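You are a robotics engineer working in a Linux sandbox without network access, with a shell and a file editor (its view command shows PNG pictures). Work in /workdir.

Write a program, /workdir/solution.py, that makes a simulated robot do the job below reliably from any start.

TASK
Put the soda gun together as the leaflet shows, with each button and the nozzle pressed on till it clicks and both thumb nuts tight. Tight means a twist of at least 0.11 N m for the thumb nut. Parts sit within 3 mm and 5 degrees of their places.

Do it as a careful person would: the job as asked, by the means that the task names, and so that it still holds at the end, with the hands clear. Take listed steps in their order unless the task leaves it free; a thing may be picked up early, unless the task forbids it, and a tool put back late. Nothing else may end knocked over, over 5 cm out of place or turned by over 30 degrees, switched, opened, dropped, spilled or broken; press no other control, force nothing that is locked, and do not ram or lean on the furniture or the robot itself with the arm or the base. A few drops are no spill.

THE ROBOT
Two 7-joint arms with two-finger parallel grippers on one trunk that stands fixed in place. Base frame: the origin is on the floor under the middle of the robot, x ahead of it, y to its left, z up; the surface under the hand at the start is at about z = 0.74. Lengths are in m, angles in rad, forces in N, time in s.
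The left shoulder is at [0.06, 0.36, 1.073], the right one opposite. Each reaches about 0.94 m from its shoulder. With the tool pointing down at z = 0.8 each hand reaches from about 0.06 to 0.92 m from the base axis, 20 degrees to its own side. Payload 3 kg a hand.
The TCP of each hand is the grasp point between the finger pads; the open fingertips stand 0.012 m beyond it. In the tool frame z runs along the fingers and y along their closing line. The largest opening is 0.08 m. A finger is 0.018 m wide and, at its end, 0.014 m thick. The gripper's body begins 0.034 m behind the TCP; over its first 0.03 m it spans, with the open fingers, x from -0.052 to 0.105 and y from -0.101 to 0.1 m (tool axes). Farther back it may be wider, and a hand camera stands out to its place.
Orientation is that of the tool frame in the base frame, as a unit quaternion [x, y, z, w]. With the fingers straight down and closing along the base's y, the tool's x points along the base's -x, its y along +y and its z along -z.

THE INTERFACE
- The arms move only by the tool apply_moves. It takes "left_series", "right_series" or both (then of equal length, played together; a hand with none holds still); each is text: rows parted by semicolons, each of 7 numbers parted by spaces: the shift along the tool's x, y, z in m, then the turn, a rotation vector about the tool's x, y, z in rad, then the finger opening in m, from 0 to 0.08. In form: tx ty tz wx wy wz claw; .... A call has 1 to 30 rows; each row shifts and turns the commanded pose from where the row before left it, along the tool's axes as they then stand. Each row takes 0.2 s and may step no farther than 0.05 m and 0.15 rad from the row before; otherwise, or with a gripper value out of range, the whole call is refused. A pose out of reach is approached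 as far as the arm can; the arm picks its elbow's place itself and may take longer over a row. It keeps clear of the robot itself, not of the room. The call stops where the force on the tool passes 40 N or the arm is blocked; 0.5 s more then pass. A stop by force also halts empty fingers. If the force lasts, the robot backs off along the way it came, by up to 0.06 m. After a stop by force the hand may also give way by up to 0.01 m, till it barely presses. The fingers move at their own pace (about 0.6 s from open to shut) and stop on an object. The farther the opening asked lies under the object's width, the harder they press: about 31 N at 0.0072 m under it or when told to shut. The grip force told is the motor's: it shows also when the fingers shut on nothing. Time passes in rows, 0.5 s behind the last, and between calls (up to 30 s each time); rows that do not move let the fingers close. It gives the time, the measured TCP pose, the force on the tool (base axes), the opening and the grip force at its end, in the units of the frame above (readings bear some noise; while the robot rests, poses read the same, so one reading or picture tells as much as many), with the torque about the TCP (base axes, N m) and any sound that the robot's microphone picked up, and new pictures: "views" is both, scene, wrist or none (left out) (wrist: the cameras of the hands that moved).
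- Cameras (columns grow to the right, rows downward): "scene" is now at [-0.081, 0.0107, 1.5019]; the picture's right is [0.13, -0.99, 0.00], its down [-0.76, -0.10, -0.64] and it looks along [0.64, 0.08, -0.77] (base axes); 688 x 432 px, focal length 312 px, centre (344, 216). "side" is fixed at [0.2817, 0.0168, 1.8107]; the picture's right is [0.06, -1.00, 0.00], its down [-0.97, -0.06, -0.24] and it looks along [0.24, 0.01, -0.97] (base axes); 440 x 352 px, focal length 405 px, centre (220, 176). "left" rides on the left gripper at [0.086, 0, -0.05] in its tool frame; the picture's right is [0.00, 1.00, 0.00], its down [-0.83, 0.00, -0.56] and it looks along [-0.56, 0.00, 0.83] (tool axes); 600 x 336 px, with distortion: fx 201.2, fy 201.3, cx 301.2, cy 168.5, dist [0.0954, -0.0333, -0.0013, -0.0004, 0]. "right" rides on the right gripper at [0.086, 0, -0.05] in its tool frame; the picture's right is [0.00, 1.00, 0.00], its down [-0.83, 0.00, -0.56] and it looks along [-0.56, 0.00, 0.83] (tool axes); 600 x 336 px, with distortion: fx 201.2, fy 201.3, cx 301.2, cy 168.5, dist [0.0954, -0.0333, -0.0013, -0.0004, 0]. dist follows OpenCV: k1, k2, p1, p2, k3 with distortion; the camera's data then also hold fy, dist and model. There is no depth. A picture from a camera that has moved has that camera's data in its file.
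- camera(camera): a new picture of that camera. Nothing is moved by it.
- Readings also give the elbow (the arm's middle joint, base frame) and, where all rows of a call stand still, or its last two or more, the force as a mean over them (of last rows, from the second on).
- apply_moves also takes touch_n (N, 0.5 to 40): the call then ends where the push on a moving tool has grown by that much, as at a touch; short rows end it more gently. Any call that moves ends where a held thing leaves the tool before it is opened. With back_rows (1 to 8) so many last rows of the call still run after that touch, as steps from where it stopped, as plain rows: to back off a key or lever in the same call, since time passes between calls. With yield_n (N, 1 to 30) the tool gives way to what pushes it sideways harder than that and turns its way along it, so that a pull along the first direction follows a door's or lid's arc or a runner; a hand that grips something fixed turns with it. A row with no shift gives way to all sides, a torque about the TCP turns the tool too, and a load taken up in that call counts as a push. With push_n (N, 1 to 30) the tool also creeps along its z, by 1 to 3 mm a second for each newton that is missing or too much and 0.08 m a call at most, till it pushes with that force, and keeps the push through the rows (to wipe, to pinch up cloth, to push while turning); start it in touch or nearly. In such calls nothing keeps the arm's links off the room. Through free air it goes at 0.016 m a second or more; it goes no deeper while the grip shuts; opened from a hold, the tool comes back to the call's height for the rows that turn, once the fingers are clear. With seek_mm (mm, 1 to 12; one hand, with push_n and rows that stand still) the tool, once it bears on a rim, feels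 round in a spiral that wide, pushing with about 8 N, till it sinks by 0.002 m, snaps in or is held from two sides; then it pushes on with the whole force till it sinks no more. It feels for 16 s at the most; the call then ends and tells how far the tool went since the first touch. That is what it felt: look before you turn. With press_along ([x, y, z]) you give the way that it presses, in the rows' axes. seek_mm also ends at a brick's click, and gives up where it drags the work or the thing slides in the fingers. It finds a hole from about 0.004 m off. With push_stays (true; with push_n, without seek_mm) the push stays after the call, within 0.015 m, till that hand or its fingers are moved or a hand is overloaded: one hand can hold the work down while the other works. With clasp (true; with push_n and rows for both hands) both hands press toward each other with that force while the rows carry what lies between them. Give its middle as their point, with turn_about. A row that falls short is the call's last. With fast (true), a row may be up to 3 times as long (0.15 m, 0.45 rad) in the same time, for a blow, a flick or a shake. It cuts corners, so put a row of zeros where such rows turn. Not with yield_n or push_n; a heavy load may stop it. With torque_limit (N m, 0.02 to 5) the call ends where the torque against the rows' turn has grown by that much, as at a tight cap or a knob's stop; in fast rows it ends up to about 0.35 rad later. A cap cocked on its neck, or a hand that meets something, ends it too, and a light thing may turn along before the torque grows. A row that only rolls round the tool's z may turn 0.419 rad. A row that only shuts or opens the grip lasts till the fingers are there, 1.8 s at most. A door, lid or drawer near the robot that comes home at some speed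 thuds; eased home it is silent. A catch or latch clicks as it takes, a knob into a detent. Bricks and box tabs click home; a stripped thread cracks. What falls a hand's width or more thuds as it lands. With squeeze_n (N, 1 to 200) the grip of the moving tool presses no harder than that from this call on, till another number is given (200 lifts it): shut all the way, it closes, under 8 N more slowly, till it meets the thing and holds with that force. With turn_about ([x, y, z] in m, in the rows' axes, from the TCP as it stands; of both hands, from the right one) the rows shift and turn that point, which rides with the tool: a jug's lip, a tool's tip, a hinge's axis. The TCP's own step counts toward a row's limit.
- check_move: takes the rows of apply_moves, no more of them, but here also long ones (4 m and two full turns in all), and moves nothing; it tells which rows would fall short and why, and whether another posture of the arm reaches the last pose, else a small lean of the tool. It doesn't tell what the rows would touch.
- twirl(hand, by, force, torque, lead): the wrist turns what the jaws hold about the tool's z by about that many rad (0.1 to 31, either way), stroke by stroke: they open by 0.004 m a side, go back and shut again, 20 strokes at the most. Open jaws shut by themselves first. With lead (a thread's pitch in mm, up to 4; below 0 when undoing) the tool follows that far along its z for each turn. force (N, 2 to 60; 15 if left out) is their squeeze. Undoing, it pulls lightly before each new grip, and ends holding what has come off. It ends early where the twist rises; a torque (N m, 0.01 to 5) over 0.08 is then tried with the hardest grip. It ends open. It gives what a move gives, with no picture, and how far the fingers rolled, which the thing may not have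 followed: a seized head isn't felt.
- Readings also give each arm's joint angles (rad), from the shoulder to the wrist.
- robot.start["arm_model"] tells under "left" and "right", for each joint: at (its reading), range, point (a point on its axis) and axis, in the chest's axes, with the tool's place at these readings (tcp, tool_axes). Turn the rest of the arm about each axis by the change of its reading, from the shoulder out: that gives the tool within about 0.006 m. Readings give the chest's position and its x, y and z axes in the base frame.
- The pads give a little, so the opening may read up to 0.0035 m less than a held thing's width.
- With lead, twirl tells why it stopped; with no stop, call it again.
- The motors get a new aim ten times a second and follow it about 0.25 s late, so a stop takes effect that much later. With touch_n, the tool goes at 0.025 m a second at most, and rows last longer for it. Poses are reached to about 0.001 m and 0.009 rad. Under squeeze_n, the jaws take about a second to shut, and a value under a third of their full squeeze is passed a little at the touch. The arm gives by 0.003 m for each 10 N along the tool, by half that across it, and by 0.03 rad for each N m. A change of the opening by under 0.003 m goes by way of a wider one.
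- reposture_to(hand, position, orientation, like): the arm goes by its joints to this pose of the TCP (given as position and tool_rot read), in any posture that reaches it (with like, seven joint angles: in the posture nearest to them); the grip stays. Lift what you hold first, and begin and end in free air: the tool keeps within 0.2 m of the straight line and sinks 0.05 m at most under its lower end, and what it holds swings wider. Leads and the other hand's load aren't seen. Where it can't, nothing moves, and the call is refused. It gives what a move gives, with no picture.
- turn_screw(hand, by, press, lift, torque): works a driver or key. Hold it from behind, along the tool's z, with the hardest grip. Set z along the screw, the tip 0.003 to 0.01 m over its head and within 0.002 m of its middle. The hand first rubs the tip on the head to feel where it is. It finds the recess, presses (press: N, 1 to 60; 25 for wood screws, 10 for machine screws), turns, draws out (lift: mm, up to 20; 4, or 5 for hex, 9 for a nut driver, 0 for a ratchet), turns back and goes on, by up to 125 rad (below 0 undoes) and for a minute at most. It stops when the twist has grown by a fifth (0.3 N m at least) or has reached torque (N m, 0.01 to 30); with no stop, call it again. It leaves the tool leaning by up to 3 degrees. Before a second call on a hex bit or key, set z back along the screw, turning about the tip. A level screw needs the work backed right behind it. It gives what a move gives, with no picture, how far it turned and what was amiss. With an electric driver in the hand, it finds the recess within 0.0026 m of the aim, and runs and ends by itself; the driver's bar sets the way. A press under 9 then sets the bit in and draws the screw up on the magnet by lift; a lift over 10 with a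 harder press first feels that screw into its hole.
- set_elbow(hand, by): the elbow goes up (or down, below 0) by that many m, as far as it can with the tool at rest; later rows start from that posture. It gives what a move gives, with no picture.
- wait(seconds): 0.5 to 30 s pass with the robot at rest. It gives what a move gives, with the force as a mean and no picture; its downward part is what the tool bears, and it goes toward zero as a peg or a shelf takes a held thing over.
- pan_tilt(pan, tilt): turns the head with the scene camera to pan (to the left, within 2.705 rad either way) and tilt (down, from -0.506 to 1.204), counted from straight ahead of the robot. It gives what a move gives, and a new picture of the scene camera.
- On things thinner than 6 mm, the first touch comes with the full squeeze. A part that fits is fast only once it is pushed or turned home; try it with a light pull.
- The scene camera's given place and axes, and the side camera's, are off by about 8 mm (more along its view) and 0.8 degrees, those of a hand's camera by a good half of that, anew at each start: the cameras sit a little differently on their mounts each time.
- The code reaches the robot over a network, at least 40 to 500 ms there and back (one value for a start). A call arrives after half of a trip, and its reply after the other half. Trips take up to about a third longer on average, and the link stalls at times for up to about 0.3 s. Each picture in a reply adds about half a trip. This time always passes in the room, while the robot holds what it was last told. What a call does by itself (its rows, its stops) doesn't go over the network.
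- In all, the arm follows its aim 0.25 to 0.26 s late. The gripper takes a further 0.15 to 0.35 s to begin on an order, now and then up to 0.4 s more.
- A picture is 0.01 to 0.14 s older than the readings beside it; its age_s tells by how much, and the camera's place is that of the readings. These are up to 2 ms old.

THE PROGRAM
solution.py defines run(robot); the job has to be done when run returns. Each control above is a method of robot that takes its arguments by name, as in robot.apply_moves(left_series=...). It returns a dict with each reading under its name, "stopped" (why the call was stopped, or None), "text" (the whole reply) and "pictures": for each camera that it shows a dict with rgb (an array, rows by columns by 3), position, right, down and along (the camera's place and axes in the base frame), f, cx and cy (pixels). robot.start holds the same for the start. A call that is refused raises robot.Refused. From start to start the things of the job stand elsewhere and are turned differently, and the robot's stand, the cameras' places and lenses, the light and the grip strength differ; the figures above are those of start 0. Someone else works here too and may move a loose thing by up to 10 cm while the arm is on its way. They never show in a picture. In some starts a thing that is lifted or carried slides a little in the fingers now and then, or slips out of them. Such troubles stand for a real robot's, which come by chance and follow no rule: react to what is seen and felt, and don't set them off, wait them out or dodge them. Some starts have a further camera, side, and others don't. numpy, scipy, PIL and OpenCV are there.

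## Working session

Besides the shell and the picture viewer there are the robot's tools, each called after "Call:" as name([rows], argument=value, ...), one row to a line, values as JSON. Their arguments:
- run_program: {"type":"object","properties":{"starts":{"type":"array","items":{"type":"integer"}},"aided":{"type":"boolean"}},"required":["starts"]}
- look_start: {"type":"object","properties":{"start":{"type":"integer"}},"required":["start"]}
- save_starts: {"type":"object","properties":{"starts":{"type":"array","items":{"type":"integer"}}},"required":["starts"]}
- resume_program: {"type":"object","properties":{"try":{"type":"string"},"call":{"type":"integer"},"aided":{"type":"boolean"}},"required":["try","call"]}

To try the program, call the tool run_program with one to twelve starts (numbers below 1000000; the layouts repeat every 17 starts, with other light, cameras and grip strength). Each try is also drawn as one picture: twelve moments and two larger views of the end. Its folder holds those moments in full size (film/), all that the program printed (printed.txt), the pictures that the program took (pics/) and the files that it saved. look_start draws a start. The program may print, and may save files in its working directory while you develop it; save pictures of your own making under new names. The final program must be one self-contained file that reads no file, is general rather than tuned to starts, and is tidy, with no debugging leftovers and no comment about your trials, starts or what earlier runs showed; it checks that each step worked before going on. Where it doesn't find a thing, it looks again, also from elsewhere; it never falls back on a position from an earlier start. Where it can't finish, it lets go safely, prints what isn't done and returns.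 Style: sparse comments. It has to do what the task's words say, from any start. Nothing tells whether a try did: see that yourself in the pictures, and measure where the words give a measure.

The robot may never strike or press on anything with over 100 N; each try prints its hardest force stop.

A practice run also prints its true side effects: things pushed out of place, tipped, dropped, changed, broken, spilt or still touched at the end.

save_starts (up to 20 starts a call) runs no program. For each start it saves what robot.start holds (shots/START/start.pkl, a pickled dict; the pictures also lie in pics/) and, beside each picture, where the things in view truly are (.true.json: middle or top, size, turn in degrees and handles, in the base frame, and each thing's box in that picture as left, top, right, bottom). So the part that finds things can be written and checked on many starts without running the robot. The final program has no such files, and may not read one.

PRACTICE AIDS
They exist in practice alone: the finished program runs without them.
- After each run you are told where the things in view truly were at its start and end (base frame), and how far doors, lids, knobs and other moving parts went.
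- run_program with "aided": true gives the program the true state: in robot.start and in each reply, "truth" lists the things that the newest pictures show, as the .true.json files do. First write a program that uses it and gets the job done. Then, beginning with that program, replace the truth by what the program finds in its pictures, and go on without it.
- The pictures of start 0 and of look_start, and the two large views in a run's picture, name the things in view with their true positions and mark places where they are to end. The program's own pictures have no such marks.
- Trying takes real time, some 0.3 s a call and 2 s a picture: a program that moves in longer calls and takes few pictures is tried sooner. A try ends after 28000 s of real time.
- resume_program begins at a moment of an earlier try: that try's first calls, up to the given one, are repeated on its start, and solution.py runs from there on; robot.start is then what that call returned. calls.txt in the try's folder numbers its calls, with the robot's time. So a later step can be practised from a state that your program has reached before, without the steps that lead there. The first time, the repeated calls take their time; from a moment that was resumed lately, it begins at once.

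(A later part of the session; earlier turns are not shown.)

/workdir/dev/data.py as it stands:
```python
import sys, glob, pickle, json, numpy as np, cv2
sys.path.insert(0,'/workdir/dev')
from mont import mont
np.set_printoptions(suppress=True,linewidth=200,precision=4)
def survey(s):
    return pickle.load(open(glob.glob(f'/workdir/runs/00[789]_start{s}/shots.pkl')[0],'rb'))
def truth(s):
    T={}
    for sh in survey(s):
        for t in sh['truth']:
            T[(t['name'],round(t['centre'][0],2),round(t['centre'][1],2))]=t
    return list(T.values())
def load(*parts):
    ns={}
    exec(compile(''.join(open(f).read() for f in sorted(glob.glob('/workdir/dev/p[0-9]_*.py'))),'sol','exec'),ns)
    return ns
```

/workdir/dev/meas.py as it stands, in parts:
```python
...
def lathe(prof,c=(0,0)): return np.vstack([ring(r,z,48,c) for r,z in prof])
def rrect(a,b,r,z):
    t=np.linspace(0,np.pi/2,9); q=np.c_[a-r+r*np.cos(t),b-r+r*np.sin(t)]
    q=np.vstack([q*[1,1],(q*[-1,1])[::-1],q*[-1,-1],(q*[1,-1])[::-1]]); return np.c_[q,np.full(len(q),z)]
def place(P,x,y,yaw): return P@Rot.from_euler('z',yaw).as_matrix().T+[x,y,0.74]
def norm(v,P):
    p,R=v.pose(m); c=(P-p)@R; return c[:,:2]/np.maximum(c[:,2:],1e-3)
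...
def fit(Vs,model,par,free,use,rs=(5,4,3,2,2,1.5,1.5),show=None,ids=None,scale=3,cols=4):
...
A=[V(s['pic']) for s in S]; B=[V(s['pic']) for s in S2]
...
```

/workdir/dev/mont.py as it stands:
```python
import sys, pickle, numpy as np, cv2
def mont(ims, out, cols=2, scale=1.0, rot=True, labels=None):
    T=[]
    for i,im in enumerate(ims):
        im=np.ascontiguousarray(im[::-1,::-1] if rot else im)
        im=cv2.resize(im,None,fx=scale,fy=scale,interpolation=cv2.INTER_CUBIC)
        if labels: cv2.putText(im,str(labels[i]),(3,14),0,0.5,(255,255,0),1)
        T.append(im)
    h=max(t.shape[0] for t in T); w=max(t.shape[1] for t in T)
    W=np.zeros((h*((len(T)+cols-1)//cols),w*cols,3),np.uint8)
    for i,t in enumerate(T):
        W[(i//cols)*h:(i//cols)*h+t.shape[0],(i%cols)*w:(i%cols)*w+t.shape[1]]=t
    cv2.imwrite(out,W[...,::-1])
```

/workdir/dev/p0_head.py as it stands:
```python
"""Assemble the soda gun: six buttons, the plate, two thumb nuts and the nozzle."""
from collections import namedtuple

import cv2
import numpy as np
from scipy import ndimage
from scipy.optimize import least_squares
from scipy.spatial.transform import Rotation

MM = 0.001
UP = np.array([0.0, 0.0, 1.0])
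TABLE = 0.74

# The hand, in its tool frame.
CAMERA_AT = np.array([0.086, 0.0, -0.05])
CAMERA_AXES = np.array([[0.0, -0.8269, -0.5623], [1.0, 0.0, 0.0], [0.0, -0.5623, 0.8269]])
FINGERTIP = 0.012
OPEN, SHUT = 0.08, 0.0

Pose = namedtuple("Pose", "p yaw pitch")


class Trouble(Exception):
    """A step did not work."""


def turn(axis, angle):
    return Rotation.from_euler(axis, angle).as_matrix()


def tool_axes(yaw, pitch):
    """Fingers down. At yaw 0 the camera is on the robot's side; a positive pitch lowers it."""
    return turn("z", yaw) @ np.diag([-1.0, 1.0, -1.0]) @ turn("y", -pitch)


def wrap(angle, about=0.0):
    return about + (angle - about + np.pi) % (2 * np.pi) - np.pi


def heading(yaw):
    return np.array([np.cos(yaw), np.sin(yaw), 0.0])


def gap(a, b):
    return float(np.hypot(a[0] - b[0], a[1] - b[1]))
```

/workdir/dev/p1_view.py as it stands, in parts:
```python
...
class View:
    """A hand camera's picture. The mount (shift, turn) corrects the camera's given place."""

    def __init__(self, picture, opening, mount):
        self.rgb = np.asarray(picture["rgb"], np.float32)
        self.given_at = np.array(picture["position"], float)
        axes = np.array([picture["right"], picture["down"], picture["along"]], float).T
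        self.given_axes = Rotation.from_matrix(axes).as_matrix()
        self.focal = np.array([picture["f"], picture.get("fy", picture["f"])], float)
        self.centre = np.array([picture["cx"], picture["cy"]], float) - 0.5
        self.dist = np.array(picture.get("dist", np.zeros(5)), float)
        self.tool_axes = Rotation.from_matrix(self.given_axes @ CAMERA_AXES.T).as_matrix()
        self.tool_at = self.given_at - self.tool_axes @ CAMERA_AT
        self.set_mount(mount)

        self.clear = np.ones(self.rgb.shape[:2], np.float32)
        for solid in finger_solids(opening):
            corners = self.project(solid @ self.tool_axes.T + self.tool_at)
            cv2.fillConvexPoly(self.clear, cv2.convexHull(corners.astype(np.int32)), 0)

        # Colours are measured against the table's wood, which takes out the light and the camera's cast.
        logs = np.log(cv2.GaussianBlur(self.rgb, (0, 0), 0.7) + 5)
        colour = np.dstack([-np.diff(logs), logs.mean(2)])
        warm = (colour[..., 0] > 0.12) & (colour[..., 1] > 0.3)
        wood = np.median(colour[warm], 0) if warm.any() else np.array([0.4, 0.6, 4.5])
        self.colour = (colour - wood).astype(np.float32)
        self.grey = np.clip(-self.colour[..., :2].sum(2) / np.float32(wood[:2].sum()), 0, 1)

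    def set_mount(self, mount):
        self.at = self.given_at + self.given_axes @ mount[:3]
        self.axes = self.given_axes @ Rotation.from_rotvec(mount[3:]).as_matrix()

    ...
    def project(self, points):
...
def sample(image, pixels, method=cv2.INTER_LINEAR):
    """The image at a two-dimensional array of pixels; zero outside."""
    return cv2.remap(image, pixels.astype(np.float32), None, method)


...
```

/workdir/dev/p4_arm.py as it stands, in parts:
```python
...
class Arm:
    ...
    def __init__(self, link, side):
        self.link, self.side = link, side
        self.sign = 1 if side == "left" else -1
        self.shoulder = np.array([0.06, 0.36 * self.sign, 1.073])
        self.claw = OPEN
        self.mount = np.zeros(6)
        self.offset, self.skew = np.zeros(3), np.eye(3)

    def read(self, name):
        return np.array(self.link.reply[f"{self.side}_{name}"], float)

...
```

View /workdir/v/a.png

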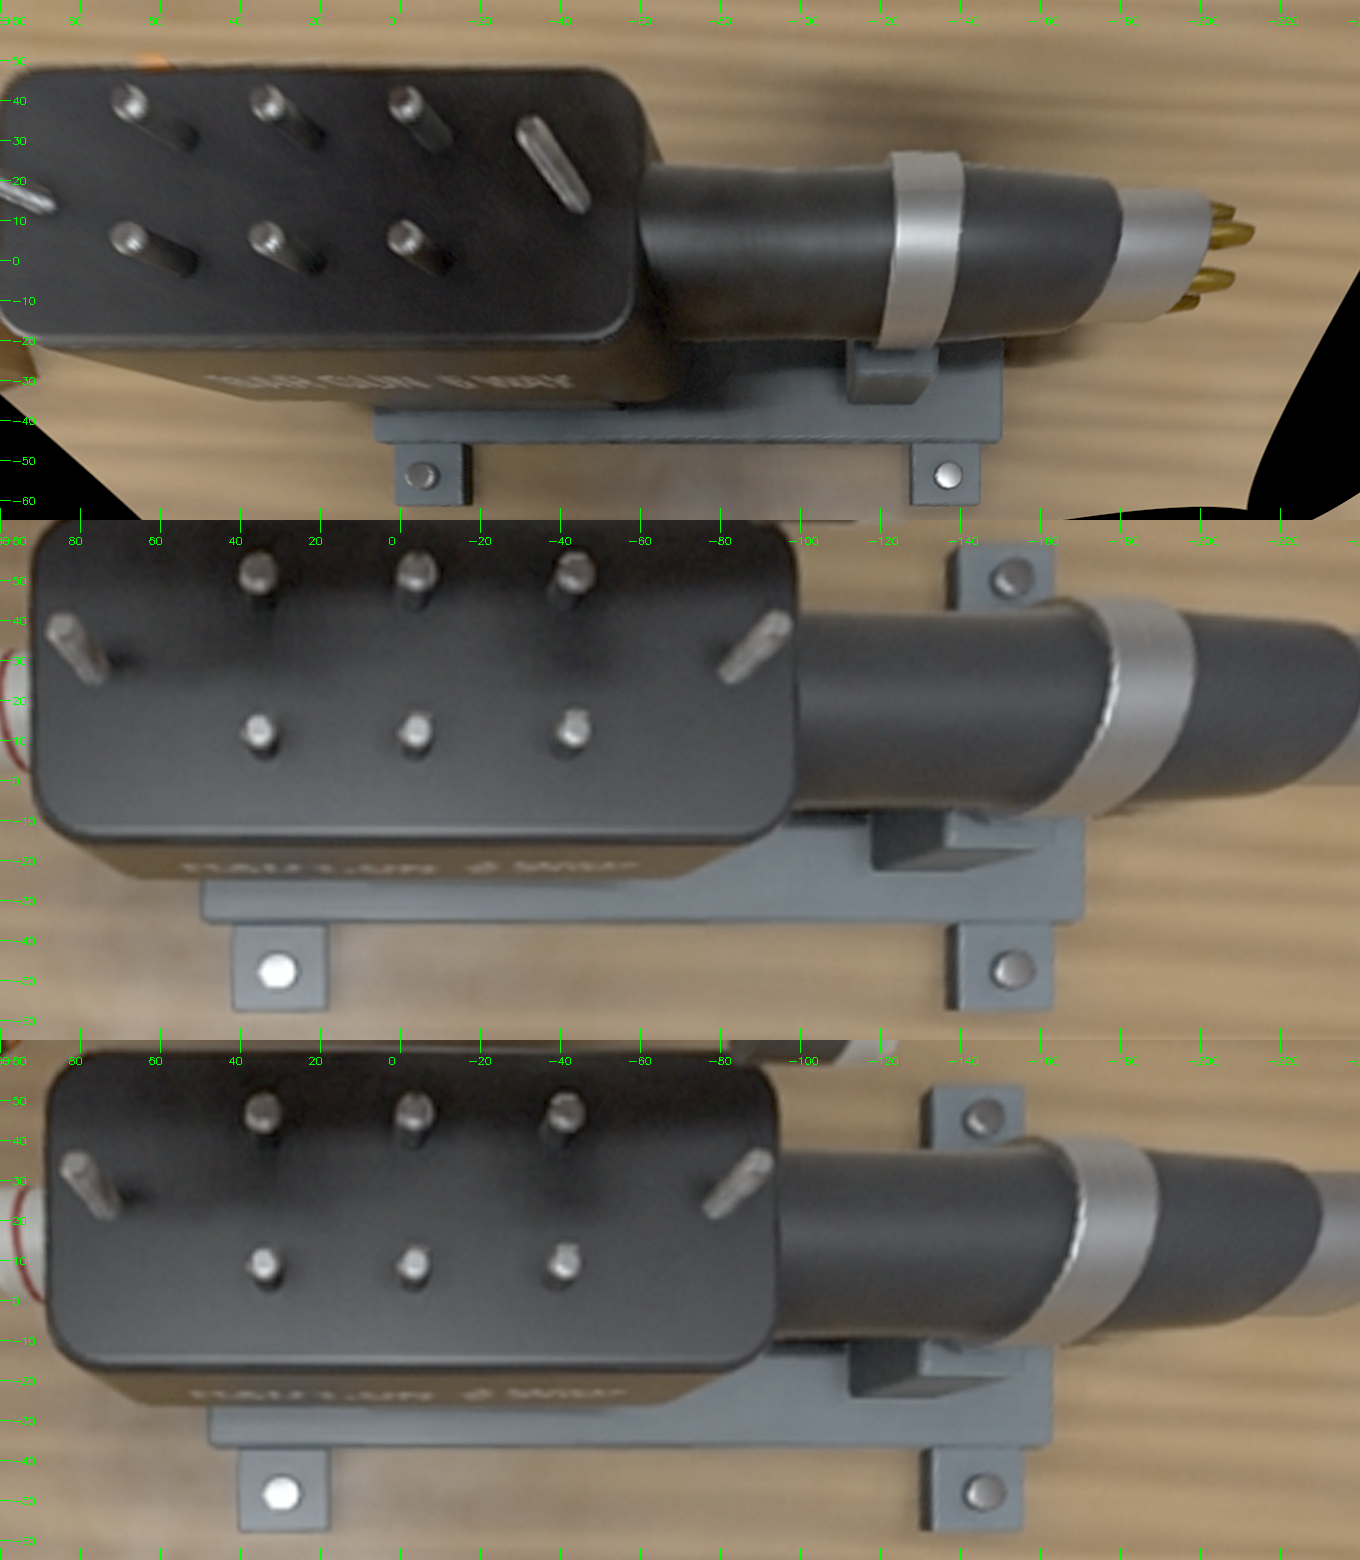

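```bash
cd /workdir && cat > dev/t4.py <<'E'
import sys; sys.path.insert(0,'dev')
from meas import *
g=pickle.load(open('dev/gun0b.pkl','rb'))
def rod(prof,z): return lathe(prof)[:,[2,0,1]]+[0,0,z]
def box(u0,u1,v,z0,z1): return np.array([(u,s*v,z) for u in (u0,u1) for s in (1,-1) for z in (z0,z1)])
def G(p):
    head=np.vstack([rrect(p['a']-d,p['b']-d,p['r']-d,z) for d,z in [(p['e'],p['top']),(.3*p['e'],p['top']-.3*p['e']),(0,p['top']-p['e']),(0,p['bot']+p['e']),(.3*p['e'],p['bot']+.3*p['e']),(p['e'],p['bot'])]])
    z=p['sz']
    so=[head,rod([(p['sr'],.068),(p['sr'],p['su']-.001),(p['sr']-.001,p['su'])],z),rod([(p['h0'],-.068),(p['hr'],p['hu']),(p['h2'],-.176)],z),rod([(p['br'],p['b0']),(p['br'],p['b1'])],z),
        rod([(p['er'],-.176),(p['er'],p['eu'])],z),box(p['p0'],p['p1'],p['pv'],.0007,p['pz']),box(p['f0'],p['f1'],p['fv'],.0007,p['fz']),box(p['g0'],p['g1'],p['fv'],.0007,p['fz']),
        box(-.14,-.12,.026,0,.035),box(-.055,.04,.026,0,.03)]
    return [place(s,p['x'],p['y'],p['yaw']) for s in so]
g.update(h0=.0205,hu=-.135,h2=.018,br=.0225,b0=-.122,b1=-.138,er=.016,eu=-.198,p0=.049,p1=-.166,pv=.035,pz=.008,f0=.042,f1=.018,fv=.057,fz=.004,g0=-.138,g1=-.162)
use={k:[j for j in range(10) if j!=k] for k in range(8)}
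Vs=A[1:17]+B[5:9]+A[-3:]
g=fit(Vs,G,g,'h0 hr h2 br b0 b1 er eu p0 p1 pv pz f0 f1 fv fz g0 g1'.split(),use,rs=(3,3,2,2))
g=fit(Vs,G,g,'x y yaw a b top bot sz sr su h0 hr hu h2 br b0 b1 er eu p0 p1 pv pz f0 f1 fv fz g0 g1'.split(),use,rs=(2,1.5,1.5),show='v/a.png',ids=[0,1,2,4,9,10,12,14,-1],scale=460,cols=3)
E
python3 dev/t4.py
```

```text
h0=17.60(0.08) hr=17.26(0.14) h2=15.49(0.11) br=19.88(0.06) b0=-119.08(0.32) b1=-137.98(0.51) er=13.63(0.12) eu=-194.98(0.23) p0=49.46(0.10) p1=-169.14(0.17) pv=35.46(0.02) pz=6.06(0.23) f0=41.71(0.06) f1=19.04(0.07) fv=57.83(0.04) fz=6.50(0.10) g0=-138.26(0.05) g1=-161.24(0.13) med 0.205 5989
x=683.06(0.01) y=19.89(0.03) yaw=1571.03(0.18) a=67.87(0.03) b=29.83(0.02) top=66.51(0.03) bot=28.42(0.16) sz=47.57(0.06) sr=10.91(0.06) su=81.97(0.06) h0=17.80(0.07) hr=16.61(0.08) hu=-162.91(0.85) h2=14.10(0.43) br=20.02(0.06) b0=-119.42(0.32) b1=-133.93(0.25) er=13.78(0.09) eu=-192.67(0.25) p0=49.45(0.11) p1=-169.17(0.18) pv=35.49(0.02) pz=6.08(0.24) f0=41.73(0.07) f1=18.97(0.09) fv=57.85(0.04) fz=6.47(0.11) g0=-138.29(0.06) g1=-161.28(0.14) med 0.196 5955
```

View /workdir/v/a.png

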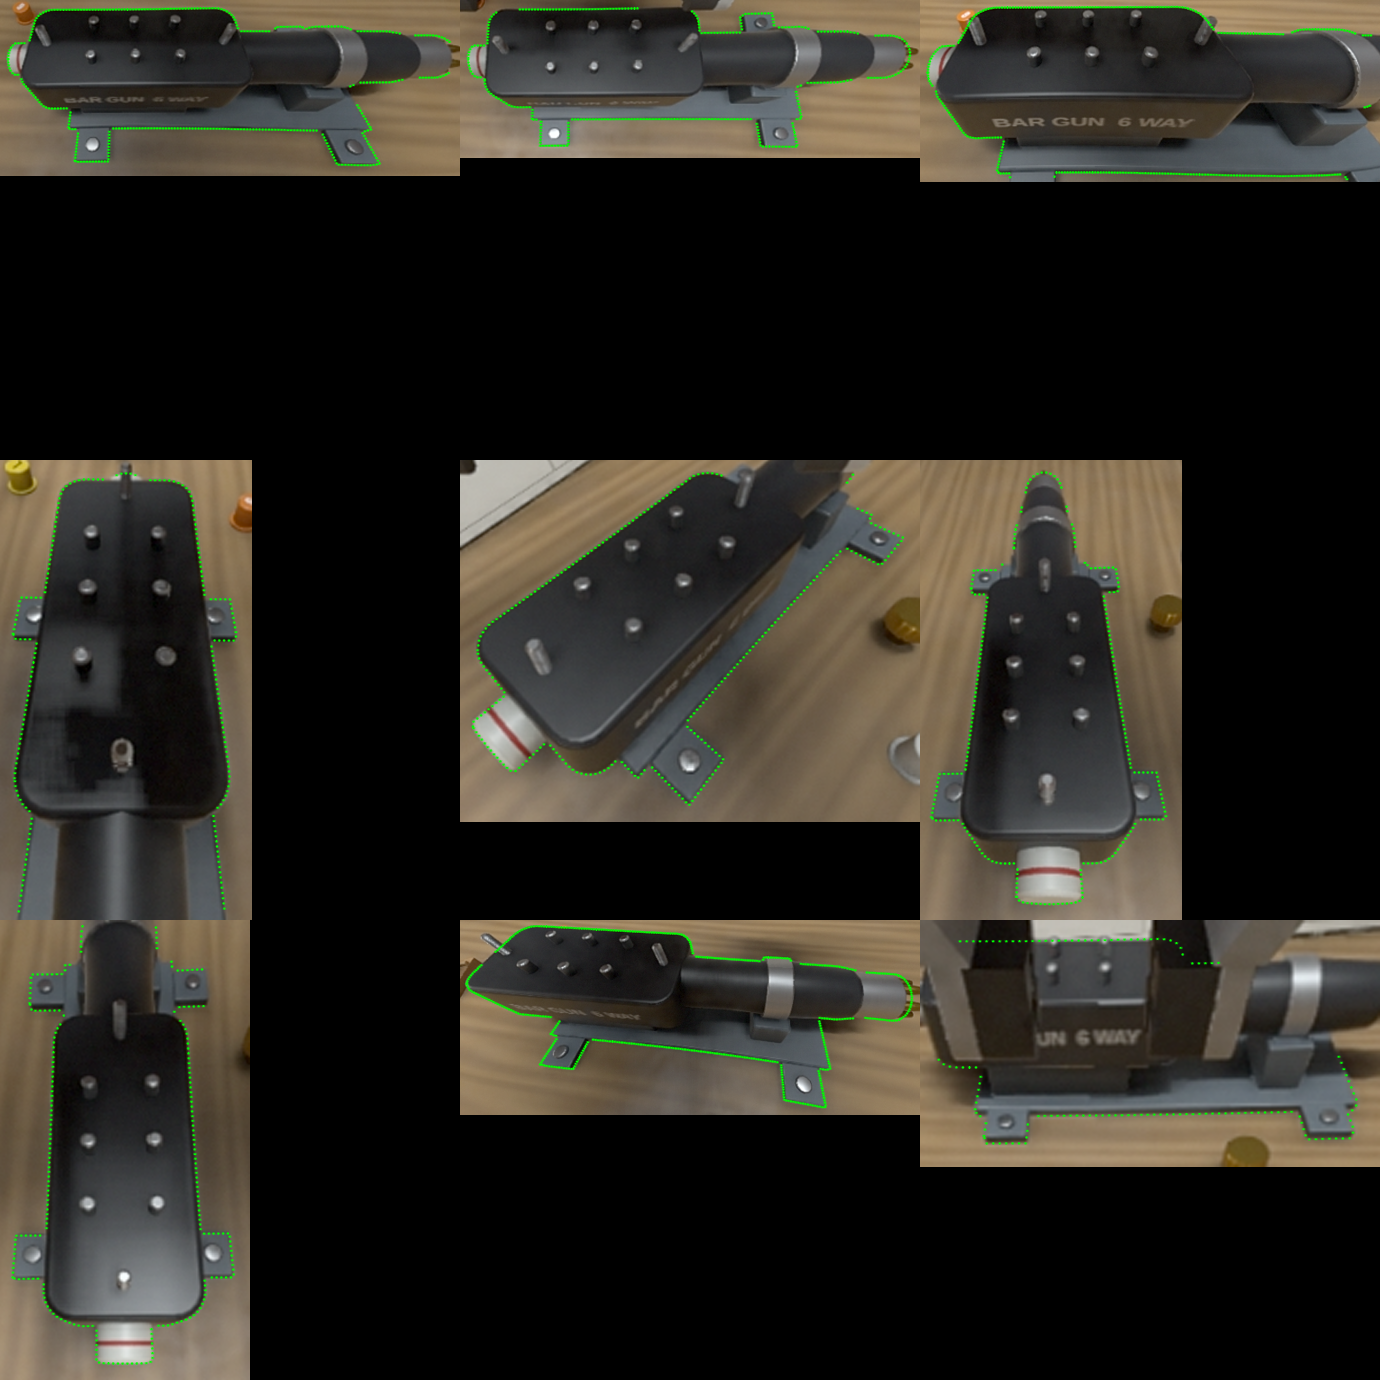

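```bash
cd /workdir && cat > dev/p2_shape.py <<'E'


# ---------------------------------------------------------------- shapes (sizes in mm)

def ring(radius, z, u=0.0, v=0.0):
    angles = np.linspace(0, 2 * np.pi, 40, endpoint=False)
    return np.c_[u + radius * np.cos(angles), v + radius * np.sin(angles), np.full(40, z)] * MM


def post(*profile):
    return np.vstack([ring(radius, z) for radius, z in profile])


def rod(height, *profile):
    return post(*profile)[:, [2, 0, 1]] + UP * height * MM


def block(us, vs, zs):
    return np.array([(u, v, z) for u in us for v in vs for z in zs]) * MM


def pad(u, v, *profile):
    return np.vstack([ring(radius, z, i * u, j * v) for i in (1, -1) for j in (1, -1) for radius, z in profile])


# A shape is convex solids whose outline is seen, solids that only hide it, and the rims of holes.
Shape = namedtuple("Shape", "solids hiding holes", defaults=([], []))

# In the gun's frame u runs to the spigot and v to the right of that; seats are in the leaflet's order.
SEATS = {"red": (26, -13), "green": (0, -13), "blue": (-26, -13),
         "yellow": (26, 13), "white": (0, 13), "orange": (-26, 13)}
STUDS = [(55, 0), (-55, 0)]

GUN = Shape([pad(56, 18, (9, 28), (11.1, 29), (12, 31), (12, 63), (11.1, 65), (9, 66)),
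             rod(47, (11, 68), (11, 81), (10, 82)),
             rod(47, (17.9, -68), (16.8, -160), (14.5, -176)),
             rod(47, (20.1, -119.5), (20.1, -134)),
             block((49.6, -169.3), (35.6, -35.6), (0, 6)),
             block((18.9, 41.9), (58, -58), (0, 6)),
             block((-138.2, -161.4), (58, -58), (0, 6))],
            [rod(47, (14, -170), (14, -210)), block((-140, -120), (26, -26), (0, 35)),
             block((-55, 40), (26, -26), (0, 30))])
BUTTON = Shape([post((7.75, 1), (7.75, 16), (6.8, 17)), post((9.5, 0), (9.5, 1.5))])
NUT = Shape([post((10.3, 10), (11, 10.7), (11, 19.3), (10.3, 20)), post((5.7, 0), (5.7, 10))])
PLATE = Shape([block((66, -66), (29, -29), (6.5, 9))],
              [block((66, -66), (side * 29, side * 25), (0, 6.5)) for side in (1, -1)],
              [ring(8.4, 9, *seat) for seat in SEATS.values()] + [ring(3.1, 9, *stud) for stud in STUDS])
NOZZLE = Shape([rod(25.5, (16.3, -27), (16.3, 3.5), (10.4, 27))])


class Thing:
    """A shape standing at a place."""

    def __init__(self, shape, p, yaw=0.0):
        self.shape, self.p, self.yaw = shape, np.array(p, float), yaw

    def world(self, points):
        return points @ turn("z", self.yaw).T + self.p

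    def local(self, points):
        return (points - self.p) @ turn("z", self.yaw)

    def point(self, u, v, z):
        return self.world(np.array([u, v, z]) * MM)


def outline(view, thing, others=()):
    """Points of the thing's visible outline (in its own frame), their pixels and outward normals."""
    def hull(owner, solid):
        flat = view.flat(owner.world(solid)) * view.focal
        order = cv2.convexHull(flat.astype(np.float32), returnPoints=False)[:, 0]
        return solid[order], flat[order]

    shape = thing.shape
    rims = [hull(thing, solid) for solid in shape.solids + shape.holes]
    covers = [hull(owner, solid)[1] for owner in (thing, *others) for solid in owner.shape.solids + owner.shape.hiding]
    found = []
    for index, (corners, flat) in enumerate(rims):
        is_hole = index >= len(shape.solids)
        lengths = np.linalg.norm(np.roll(flat, -1, 0) - flat, axis=1) + 1e-9
        ends = np.cumsum(lengths)
        along = np.arange(0, ends[-1], max(2.0, ends[-1] / 200))
        side = np.searchsorted(ends, along, "right")
        runs = np.roll(corners, -1, 0)[side] - corners[side]
        points = corners[side] + runs * (1 + (along - ends[side]) / lengths[side])[:, None]
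        spots = view.flat(thing.world(points)) * view.focal
        free = np.ones(len(points), bool)
        for other, cover in enumerate(covers):
            own = other < len(shape.solids) + len(shape.hiding)
            if not (own and (is_hole or other == index)):
                sides = np.roll(cover, -1, 0) - cover
                out = np.c_[sides[:, 1], -sides[:, 0]] / (np.linalg.norm(sides, axis=1)[:, None] + 1e-9)
                free &= (spots @ out.T - (cover * out).sum(1)).max(1) > (1.0 if own else 3.0)
        pixels = view.project(thing.world(points))
        ahead = view.project(thing.world(points + runs * 1e-3)) - pixels
        normals = np.c_[ahead[:, 1], -ahead[:, 0]] / (np.linalg.norm(ahead, axis=1)[:, None] + 1e-12)
        free &= sample(view.clear, (pixels[:, None] + normals[:, None] * [[-3], [3]])).min(1) > 0.99
        found.append((points[free], pixels[free], normals[free] * (-1 if is_hole else 1)))
    return [np.vstack(column) for column in zip(*found)]


def edges(image, pixels, normals, reach):
    """How far along each normal the nearest strong edge lies, and how strong it is."""
    steps = np.arange(-reach - 1, reach + 1.01, 0.25)
    line = pixels[:, None] + steps[:, None] * normals[:, None]
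    aside = normals[:, None, ::-1] * [1, -1]
    profile = np.atleast_3d(sum(sample(image, line + k * aside, cv2.INTER_CUBIC) for k in (-1, 0, 1)) / 3)
    slope, steps = np.linalg.norm(profile[:, 6:] - profile[:, :-6], axis=2), steps[3:-3]
    rows = np.arange(len(pixels))
    peak = np.argmax((slope * np.exp(-0.5 * (steps / reach) ** 2))[:, 1:-1], 1) + 1
    for _ in range(3):
        peak = np.clip(peak + np.sign(slope[rows, peak + 1] - slope[rows, peak - 1]).astype(int)
                       * (np.maximum(slope[rows, peak + 1], slope[rows, peak - 1]) > slope[rows, peak]),
                       1, len(steps) - 2)
    before, top, after = (slope[rows, peak + k] for k in (-1, 0, 1))
    between = np.clip(0.5 * (before - after) / np.minimum(before - 2 * top + after, -1e-6), -1, 1)
    return steps[peak] + 0.25 * between, top


def fit(views, thing, reaches, others=(), mounts=(), lifted=False):
    """Moves the thing (and the given camera mounts) till its outline lies on the pictures' edges.
    Returns the share of the outline that does."""
    def apply(values):
        thing.p, thing.yaw = values[:3].copy(), values[3]
        for index, mount in enumerate(mounts):
            mount[:] = values[4 + 7 * index:11 + 7 * index]
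        for view in views:
            view.follow_mount()

    def misses(values, seen, softness):
        apply(values)
        off = np.concatenate([(((view.project(thing.world(points)) - goals) * normals).sum(1) + view.mount[6]) * weights
                              for view, points, goals, normals, weights in seen])
        return np.r_[np.sign(off) * np.sqrt(np.log1p((off / softness) ** 2)), (values - expected) / spread]

    expected = np.r_[thing.p, thing.yaw, np.zeros(7 * len(mounts))]
    height = 0.02 if lifted else 0.0003 if mounts else 1e-6
    spread = np.r_[0.02, 0.02, height, 0.2, ([0.001] * 3 + [0.002] * 3 + [0.1]) * len(mounts)]
    share = 0.0
    for reach in reaches:
        seen, hits = [], []
        for view in views:
            points, pixels, normals = outline(view, thing, others)
            if len(points) > 5:
                off, strength = edges(view.grey * 100 if reach > 4 else view.rgb, pixels, normals, reach)
                seen.append((view, points, pixels + normals * off[:, None], normals, np.clip(strength / 25, 0, 1)))
                hits.append((abs(off - view.mount[6]) < 1) & (strength > 6))
        if not seen:
            return 0.0
        share = np.concatenate(hits).mean()
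        values = np.r_[thing.p, thing.yaw, np.ravel(mounts)]
        apply(least_squares(misses, values, x_scale=spread, args=(seen, max(0.4, reach / 5)), max_nfev=8).x)
    return share
E
python3 - <<'E'
import re
p='/workdir/dev/p1_view.py'; s=open(p).read()
s=s.replace("        self.set_mount(mount)\n","        self.mount = mount\n        self.follow_mount()\n")
s=s.replace('''    def set_mount(self, mount):
        self.at = self.given_at + self.given_axes @ mount[:3]
        self.axes = self.given_axes @ Rotation.from_rotvec(mount[3:]).as_matrix()''','''    def follow_mount(self):
        self.at = self.given_at + self.given_axes @ self.mount[:3]
        self.axes = self.given_axes @ Rotation.from_rotvec(self.mount[3:6]).as_matrix()''')
s=s.replace('''The mount (shift, turn) corrects the camera's given place.''','''Its mount holds the camera's errors: shift, turn and the swell of outlines.''')
open(p,'w').write(s)
p='/workdir/dev/p4_arm.py'; s=open(p).read()
s=s.replace("self.mount = np.zeros(6)","self.mount = np.zeros(7)")
open(p,'w').write(s)
p='/workdir/dev/p0_head.py'; s=open(p).read()
s=s.replace('''def turn(axis, angle):
    return Rotation.from_euler(axis, angle).as_matrix()
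''','''def spin(yaw):
    return np.array([[np.cos(yaw), -np.sin(yaw), 0], [np.sin(yaw), np.cos(yaw), 0], [0, 0, 1]])
''').replace('''turn("z", yaw) @ np.diag([-1.0, 1.0, -1.0]) @ turn("y", -pitch)''','''spin(yaw) @ np.array([[-np.cos(pitch), 0, np.sin(pitch)], [0, 1, 0], [-np.sin(pitch), 0, -np.cos(pitch)]])''')
open(p,'w').write(s)
p='/workdir/dev/p2_shape.py'; s=open(p).read()
s=s.replace('turn("z", self.yaw)','spin(self.yaw)')
open(p,'w').write(s)
E
cat > dev/p3_find.py <<'E'


# ---------------------------------------------------------------- finding things

CELL = 0.002
GRID = np.dstack(np.meshgrid(np.arange(0.25, 1.05, CELL), np.arange(-0.55, 0.7, CELL), 0.0, indexing="ij"))


def from_above(views, layer, height, grid=GRID):
    """Each view's layer on a level plane over the table; nan where it is not seen."""
    maps = []
    for view in views:
        pixels = view.project(grid + UP * (TABLE + height))
        maps.append(np.where(sample(view.clear, pixels) > 0.99, sample(layer(view), pixels), np.nan))
    return np.ma.masked_invalid(maps)


def stencil(shape, yaw, border):
    """Weights that set the shape's footprint against a band around it."""
    half = int((np.linalg.norm(np.vstack(shape.solids)[:, :2], axis=1).max() + border) / CELL) + 2
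    inside = np.zeros((2 * half + 1,) * 2, np.uint8)
    for index, solid in enumerate(shape.solids + shape.holes):
        corners = ((solid @ spin(yaw).T)[:, 1::-1] / CELL + half) * 16
        cv2.fillConvexPoly(inside, cv2.convexHull(corners.astype(np.int32)), int(index < len(shape.solids)), shift=4)
    distance = cv2.distanceTransform(1 - inside, cv2.DIST_L2, 3) * CELL
    band = (distance > 0) & (distance <= border)
    return (inside / inside.sum() - band / band.sum()).astype(np.float32)


def peaks(image, shape, yaws, border, count, grid=GRID):
    """The places where the shape's footprint stands out most in a map: (score, place, yaw)."""
    scores = np.array([cv2.filter2D(image.astype(np.float32), -1, stencil(shape, yaw, border)) for yaw in yaws])
    best = scores.max(0)
    cells = np.argwhere((best == ndimage.maximum_filter(best, 11)) & (best > 0.05))
    cells = sorted(map(tuple, cells), key=lambda cell: -best[cell])[:count]
    return [(best[cell], grid[cell] + UP * TABLE, yaws[scores[:, cell[0], cell[1]].argmax()]) for cell in cells]


def find_gun(views):
    image = from_above(views, lambda view: view.grey, 0.047).mean(0).filled(0)
    body = Shape(GUN.solids[:4])
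    best = (0.0, None)
    for _, place, yaw in peaks(image, body, np.radians(np.arange(0, 360, 5)), 0.012, 4):
        gun = Thing(GUN, place, yaw)
        best = max(best, (fit(views, gun, (10, 8, 6, 4, 3, 3)), gun), key=lambda pair: pair[0])
    return best
E
cat > dev/t5.py <<'E'
from data import *
import time
S=load(); globals().update(S)
out={}
for s in range(17,34):
    t=time.time()
    M={'left':np.zeros(7),'right':np.zeros(7)}
    Vs=[View(sh['pic'],.08,M[sh['side']]) for sh in survey(s)]
    sc,g=find_gun(Vs); t1=time.time()-t; p0=g.p.copy()
    sc2=fit(Vs,g,(5,4,3,2,2,1.5),mounts=list(M.values()))
    print(s,round(sc,2),round(sc2,2),p0[:2],g.p,round(np.degrees(g.yaw),2),(M['left']*1e3).round(1),(M['right']*1e3).round(1),round(t1,1),round(time.time()-t,1))
    out[s]=(g.p,g.yaw,M)
pickle.dump(out,open('dev/guns.pkl','wb'))
E
python3 dev/t5.py
```

```text
17 0.57 0.71 [0.6973 0.6814] [0.6993 0.6847 0.7399] 270.04 [ -0.    0.4  -1.6  -0.1   1.7   3.1 124.2] [0. 0. 0. 0. 0. 0. 0.] 2.2 2.6
18 0.51 0.94 [ 0.7345 -0.1271] [ 0.7348 -0.1302  0.7401] 90.03 [   3.1   -1.    -2.7   -0.3   -6.5   -6.5 -123.4] [-2.9  1.5  5.3  4.9 -3.   4.7 32. ] 2.1 2.7
19 0.53 0.96 [0.7336 0.0214] [0.7316 0.0207 0.7403] 89.95 [  -1.1    1.2    1.9    2.8   -1.6   -4.1 -103.8] [ 1.1 -0.4  8.2  7.7 -1.   0.8  0.3] 2.0 2.7
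20 0.48 0.69 [0.9581 0.7537] [0.9634 0.7563 0.74  ] 88.13 [ -0.    0.8  -0.5  -2.2   1.9   4.  -55.4] [ 0.  -0.5  0.3  1.  -0.7 -1.5 11.4] 2.0 2.4
21 0.6 0.95 [ 0.7287 -0.0823] [ 0.7328 -0.0842  0.7394] 89.78 [  0.8   0.7  -1.7  -3.3  -9.4   0.6 -88.7] [ -0.9   1.5  -1.5  -6.2   0.7   0.5 -15.4] 2.0 2.5Traceback (most recent call last):
  File "/workdir/dev/t5.py", line 9, in <module>
    sc,g=find_gun(Vs); t1=time.time()-t; p0=g.p.copy()
         ~~~~~~~~^^^^
  File "sol", line 315, in find_gun
  File "sol", line 260, in fit
  File "sol", line 201, in outline
IndexError: index 6 is out of bounds for axis 0 with size 6
```

```bash
cd /workdir && sed -i 's/along = np.arange(0, ends\[-1\], max(2.0, ends\[-1\] \/ 200))/along = np.linspace(0, ends[-1], min(int(ends[-1] \/ 2) + 1, 200), endpoint=False)/' dev/p2_shape.py && cat > dev/t6.py <<'E'
from data import *
S=load(); globals().update(S)
for s in range(17,34):
    M={'left':np.zeros(7),'right':np.zeros(7)}
    Vs=[View(sh['pic'],.08,M[sh['side']]) for sh in survey(s)]
    m=from_above(Vs, lambda view: view.grey, 0.047)
    for name,image in (('mean',m.mean(0).filled(0)*(m.count(0)>2)),('min',m.min(0).filled(0)*(m.count(0)>2))):
        print(s,name,[(round(float(a),2),p[:2].round(3).tolist(),round(np.degrees(y))) for a,p,y in peaks(image, Shape(GUN.solids[:4]), np.radians(np.arange(0, 360, 5)), 0.012, 3)])
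E
python3 dev/t6.py
```

```text
17 mean [(0.4, [0.69, 0.028], 90), (0.39, [0.286, -0.308], 275), (0.38, [0.286, -0.26], 85)]
17 min [(0.5, [0.686, 0.024], 90), (0.41, [0.678, -0.034], 260), (0.36, [0.832, -0.004], 90)]
18 mean [(0.4, [0.29, -0.36], 275), (0.39, [0.744, -0.124], 90), (0.38, [0.272, -0.398], 5)]
18 min [(0.44, [0.738, -0.134], 90), (0.4, [0.294, -0.354], 260), (0.39, [0.272, -0.398], 5)]
19 mean [(0.41, [0.288, -0.362], 275), (0.39, [0.288, -0.258], 85), (0.36, [0.742, 0.03], 90)]
19 min [(0.43, [0.74, 0.02], 90), (0.36, [0.288, -0.362], 275), (0.36, [0.298, -0.26], 80)]
20 mean [(0.42, [0.288, -0.366], 275), (0.41, [0.796, 0.024], 90), (0.36, [0.288, -0.26], 85)]
20 min [(0.43, [0.794, 0.022], 90), (0.38, [0.288, -0.366], 275), (0.33, [0.3, -0.404], 5)]
21 mean [(0.44, [0.292, -0.36], 275), (0.43, [0.738, -0.08], 90), (0.42, [0.292, -0.256], 85)]
21 min [(0.5, [0.732, -0.082], 90), (0.45, [0.296, -0.358], 265), (0.42, [0.292, -0.252], 85)]
22 mean [(0.5, [0.288, -0.31], 275), (0.5, [0.288, -0.256], 85), (0.5, [0.288, -0.36], 275)]
22 min [(0.56, [0.686, 0.02], 90), (0.5, [0.286, -0.312], 275), (0.46, [0.286, -0.21], 85)]
23 mean [(0.43, [0.638, -0.026], 90), (0.34, [0.89, -0.154], 355), (0.34, [0.634, -0.112], 265)]
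23 min [(0.6, [0.632, -0.034], 90), (0.46, [0.63, -0.09], 265), (0.35, [0.824, 0.142], 190)]
24 mean [(0.5, [0.288, -0.358], 275), (0.47, [0.288, -0.308], 275), (0.47, [0.288, -0.256], 85)]
24 min [(0.45, [0.68, -0.144], 90), (0.45, [0.286, -0.358], 275), (0.43, [0.286, -0.256], 85)]
25 mean [(0.5, [0.286, -0.358], 275), (0.47, [0.286, -0.254], 85), (0.47, [0.69, -0.078], 90)]
25 min [(0.62, [0.686, -0.082], 90), (0.47, [0.286, -0.358], 275), (0.46, [0.682, -0.134], 260)]
26 mean [(0.43, [0.29, -0.364], 275), (0.4, [0.29, -0.258], 85), (0.39, [0.74, -0.14], 90)]
26 min [(0.43, [0.738, -0.138], 90), (0.42, [0.29, -0.364], 275), (0.39, [0.3, -0.258], 80)]
27 mean [(0.34, [0.84, -0.322], 145), (0.33, [0.64, -0.028], 90), (0.33, [0.774, -0.196], 150)]
27 min [(0.47, [0.634, -0.044], 90), (0.45, [0.63, -0.116], 265), (0.44, [0.632, -0.096], 265)]
28 mean [(0.46, [0.742, 0.024], 90), (0.43, [0.298, -0.256], 80), (0.42, [0.29, -0.358], 275)]
28 min [(0.56, [0.738, 0.022], 90), (0.46, [0.298, -0.256], 80), (0.46, [0.292, -0.354], 265)]
29 mean [(0.51, [0.288, -0.36], 275), (0.47, [0.288, -0.258], 85), (0.42, [0.694, -0.082], 90)]
29 min [(0.51, [0.69, -0.084], 90), (0.47, [0.288, -0.362], 275), (0.44, [0.288, -0.256], 85)]
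30 mean [(0.45, [0.74, -0.13], 90), (0.41, [0.288, -0.364], 275), (0.38, [0.29, -0.26], 85)]
30 min [(0.48, [0.736, -0.13], 90), (0.39, [0.296, -0.362], 260), (0.36, [0.296, -0.222], 100)]
31 mean [(0.46, [0.69, 0.026], 90), (0.42, [0.286, -0.306], 275), (0.42, [0.286, -0.362], 275)]
31 min [(0.6, [0.682, 0.016], 90), (0.47, [0.678, -0.058], 265), (0.38, [0.798, -0.024], 270)]
32 mean [(0.43, [0.694, -0.08], 90), (0.41, [0.286, -0.36], 275), (0.38, [0.286, -0.258], 85)]
32 min [(0.52, [0.692, -0.084], 90), (0.37, [0.684, -0.16], 265), (0.35, [0.812, -0.218], 150)]
33 mean [(0.48, [0.848, -0.326], 145), (0.45, [0.286, -0.362], 275), (0.42, [0.286, -0.258], 85)]
33 min [(0.47, [0.688, -0.078], 90), (0.43, [0.682, -0.158], 265), (0.43, [0.684, -0.134], 265)]
```

```bash
cd /workdir && python3 - <<'E'
p='/workdir/dev/p3_find.py'; s=open(p).read()
s=s.replace("np.arange(0.25, 1.05, CELL), np.arange(-0.55, 0.7, CELL)","np.arange(0.29, 1.05, CELL), np.arange(-0.54, 0.7, CELL)")
s=s.replace('''    image = from_above(views, lambda view: view.grey, 0.047).mean(0).filled(0)
''','''    maps = from_above(views, lambda view: view.grey, 0.047)
    image = maps.min(0).filled(0) * (maps.count(0) > 2)
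''')
open(p,'w').write(s)
E
python3 dev/t5.py
```

```text
17 0.47 0.96 [0.6816 0.0223] [0.6811 0.0205 0.7403] 89.93 [ -0.3  -0.7  -4.1  -4.5  -2.5   5.1 -54.6] [ 0.6 -1.7  8.5 -3.4  0.6 -5.4 51.1] 2.5 3.2
18 0.51 0.94 [ 0.7345 -0.1271] [ 0.7349 -0.1302  0.7401] 90.03 [   3.1   -1.    -2.7   -0.3   -6.5   -6.4 -119.3] [-2.9  1.5  5.3  4.9 -2.9  4.6 28. ] 2.3 2.9
19 0.52 0.96 [0.7337 0.0214] [0.7315 0.0207 0.7403] 89.95 [ -1.1   1.1   2.    2.7  -1.7  -4.  -98.4] [ 1.1 -0.5  8.2  7.8 -1.1  0.8 -5.7] 2.2 2.9
20 0.48 0.97 [0.7881 0.021 ] [0.7818 0.023  0.7405] 89.98 [   3.1    0.     6.3    9.9    1.8    4.9 -116.9] [-3.4  1.   8.3  4.6  1.5 -4.6 18. ] 2.2 2.8
21 0.61 0.96 [ 0.7287 -0.0823] [ 0.7329 -0.0844  0.7394] 89.77 [  0.7   0.7  -1.6  -3.6  -9.6   0.7 -88.1] [ -0.8   1.5  -1.5  -6.4   0.5   0.5 -13.6] 2.1 2.7
22 0.6 0.96 [0.6832 0.0148] [0.6835 0.0184 0.7395] 89.9 [ -1.4   0.4  -1.7   2.8  -9.2   1.4 -33.9] [ 1.5  0.  -2.2 -2.3  3.9 -2.6 70.4] 2.1 2.8
23 0.46 0.93 [ 0.6319 -0.0264] [ 0.632  -0.0288  0.7396] 89.97 [-1.1 -0.5 -0.  -1.1 -9.5  4.3 -4. ] [ 1.2  1.  -7.1 -3.1 -3.3  6.2 26.4] 2.2 2.8
24 0.46 0.94 [ 0.6778 -0.1336] [ 0.6835 -0.1322  0.7399] 89.88 [   4.5    2.3   -1.5   -6.7   -1.    -2.2 -122.6] [-4.6 -2.3  0.5  4.  -0.6 -1.6 54.5] 2.2 2.9
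25 0.62 0.95 [ 0.6827 -0.0819] [ 0.6839 -0.0767  0.7397] 90.01 [ -2.7  -0.1   2.6  -5.5   1.5   0.5 -68.9] [ 2.6  0.4 -3.9  0.6 10.5 -4.  23.3] 2.4 3.1
26 0.45 0.95 [ 0.7351 -0.1362] [ 0.7367 -0.1323  0.7394] 89.94 [   0.5    1.4    2.6    1.3    3.7   -2.  -136. ] [ -0.4   1.1  -8.4  -7.4  -5.2   2.9 -66.2] 2.6 3.3
27 0.31 0.94 [ 0.6368 -0.0336] [ 0.6324 -0.0289  0.7404] 89.89 [  1.7  -3.7   6.8   4.6   0.6  -1.8 -45. ] [-1.7  1.8 -0.2 -5.1 10.3 -2.2 59.5] 2.6 3.4
28 0.65 0.95 [0.7327 0.0227] [0.7313 0.0187 0.7403] 89.81 [ -2.3   0.5   0.1   4.   -4.4  -0.7 -72.1] [ 2.4  0.3 11.6  1.9 -4.5 -3.8 78.2] 2.5 3.3
29 0.65 0.97 [ 0.686  -0.0862] [ 0.6865 -0.0832  0.7396] 89.9 [  0.5   1.6   5.1   4.1   0.7  -2.7 -75.8] [-0.2  0.7 -4.2  1.7  5.3 -3.  57. ] 2.4 3.1
30 0.54 0.94 [ 0.7305 -0.1297] [ 0.7336 -0.1305  0.7395] 89.96 [  -1.3   -0.4   -4.2    0.5   -0.7    0.5 -142.8] [ 1.2  4.2 -0.7  2.6 -0.7  5.9 15.3] 2.5 3.2
31 0.51 0.97 [0.6846 0.0183] [0.682  0.0187 0.7398] 89.96 [  1.4   1.5  -3.3 -10.2  -2.4   8.7 -24.3] [-1.5 -2.9 -0.4 -1.   4.3 -0.7 37.9] 2.6 3.4
32 0.61 0.96 [ 0.6862 -0.0832] [ 0.6846 -0.0809  0.74  ] 90.02 [ -0.2  -0.4  -1.3   1.4  -5.9   3.2 -60.6] [ 0.2 -1.8  3.5 -1.8  9.5 -1.4 67.8] 2.6 3.4
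33 0.61 0.97 [ 0.6887 -0.0807] [ 0.6845 -0.0785  0.7401] 89.98 [  1.   -3.8   0.7  -1.1   0.6   3.2 -44. ] [-1.   3.8  4.8  3.   7.6 -3.8 29.6] 2.5 3.2
```

```bash
cd /workdir
cat > dev/t7.py <<'E'
from data import *
S=load(); globals().update(S)
G=pickle.load(open('dev/guns.pkl','rb'))
D={}
W=[]
for s in range(17,34):
    p,yaw,M=G[s]; T=truth(s)
    for sh in survey(s):
        v=View(sh['pic'],.08,M[sh['side']])
        uv=v.project(GRID[::7,::7]+UP*TABLE)[:35,15:65]; c=sample(v.colour,uv)[sample(v.clear,uv)>.99]; W.append(c[::5])
        for t in T:
            n=t['name']
            if not any(k in n for k in('button','nut','dasher','nozzle','block')): continue
            c=np.array(t['centre']); c[2]=.74+(.011 if 'nut' not in n else .016) if 'dasher' not in n else .772
            if 'rest' in n: continue
            if n=='nozzle': c[2]=.765
            uv=v.project(c+ring(3,0)[::8])[None]
            if sample(v.clear,uv).min()<.99: continue
            D.setdefault(n,[]).append(np.r_[np.median(sample(v.colour,uv)[0],0),s])
im=np.full((900,1400,3),255,np.uint8)
col={'red button':(255,0,0),'green button':(0,170,0),'blue button':(0,0,255),'yellow button':(220,200,0),'orange button':(255,120,0),'white button':(150,150,150),'thumb nut':(110,70,0),'nozzle':(0,0,0),'button plate':(0,200,200)}
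def put(c,k,r): 
    cv2.circle(im,(int(330+c[0]*190),int(500-c[1]*190)),r,k,-1); cv2.circle(im,(int(1100+c[2]*160),int(500-c[1]*190)),r,k,-1)
for c in np.vstack(W)[::3]: put(c,(255,200,255),1)
for n,k in col.items():
    for c in D[n]: put(c,k,2)
for n in D: print(n,len(D[n]),np.percentile(np.array(D[n])[:,:3],[10,50,90],axis=0).T.round(2).tolist())
cv2.imwrite('v/a.png',im[...,::-1])
E
python3 dev/t7.py
```

```text
button plate 107 [[-0.29, -0.25, -0.23], [-0.43, -0.38, -0.37], [0.19, 0.52, 0.88]]
red button 110 [[0.05, 0.42, 0.84], [-0.36, -0.3, -0.11], [-0.61, 0.01, 0.5]]
blue button 108 [[-0.53, -0.43, -0.33], [-0.93, -0.79, -0.61], [-0.39, 0.08, 0.56]]
yellow button 106 [[-0.16, -0.1, -0.08], [0.13, 0.75, 1.01], [-0.08, 0.18, 0.53]]
white button 108 [[-0.26, -0.24, -0.19], [-0.37, -0.35, -0.32], [0.21, 0.52, 0.66]]
thumb nut 222 [[-0.25, 0.01, 0.09], [0.13, 0.68, 0.84], [-0.79, -0.31, 0.66]]
nozzle 104 [[-0.27, -0.26, -0.24], [-0.44, -0.41, -0.39], [-0.76, -0.61, -0.03]]
green button 110 [[-0.85, -0.69, -0.44], [-0.21, 0.02, 0.21], [-0.51, -0.04, 0.48]]
orange button 108 [[0.02, 0.2, 0.38], [-0.21, 0.07, 0.56], [-0.39, 0.16, 0.51]]
yellow dasher 78 [[-0.12, -0.08, -0.05], [-0.16, -0.06, 0.13], [-0.42, -0.32, -0.21]]
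red dasher 59 [[-0.06, 0.01, 0.09], [-0.29, -0.23, -0.12], [-0.46, -0.36, -0.27]]
drying block 57 [[-0.02, 0.14, 0.39], [-0.24, -0.09, -0.0], [-0.42, -0.16, 0.12]]
purple dasher 40 [[-0.11, -0.06, -0.03], [-0.44, -0.37, -0.31], [-0.46, -0.35, -0.21]]
green dasher 24 [[-0.23, -0.19, -0.15], [-0.26, -0.21, -0.16], [-0.47, -0.38, -0.26]]
```

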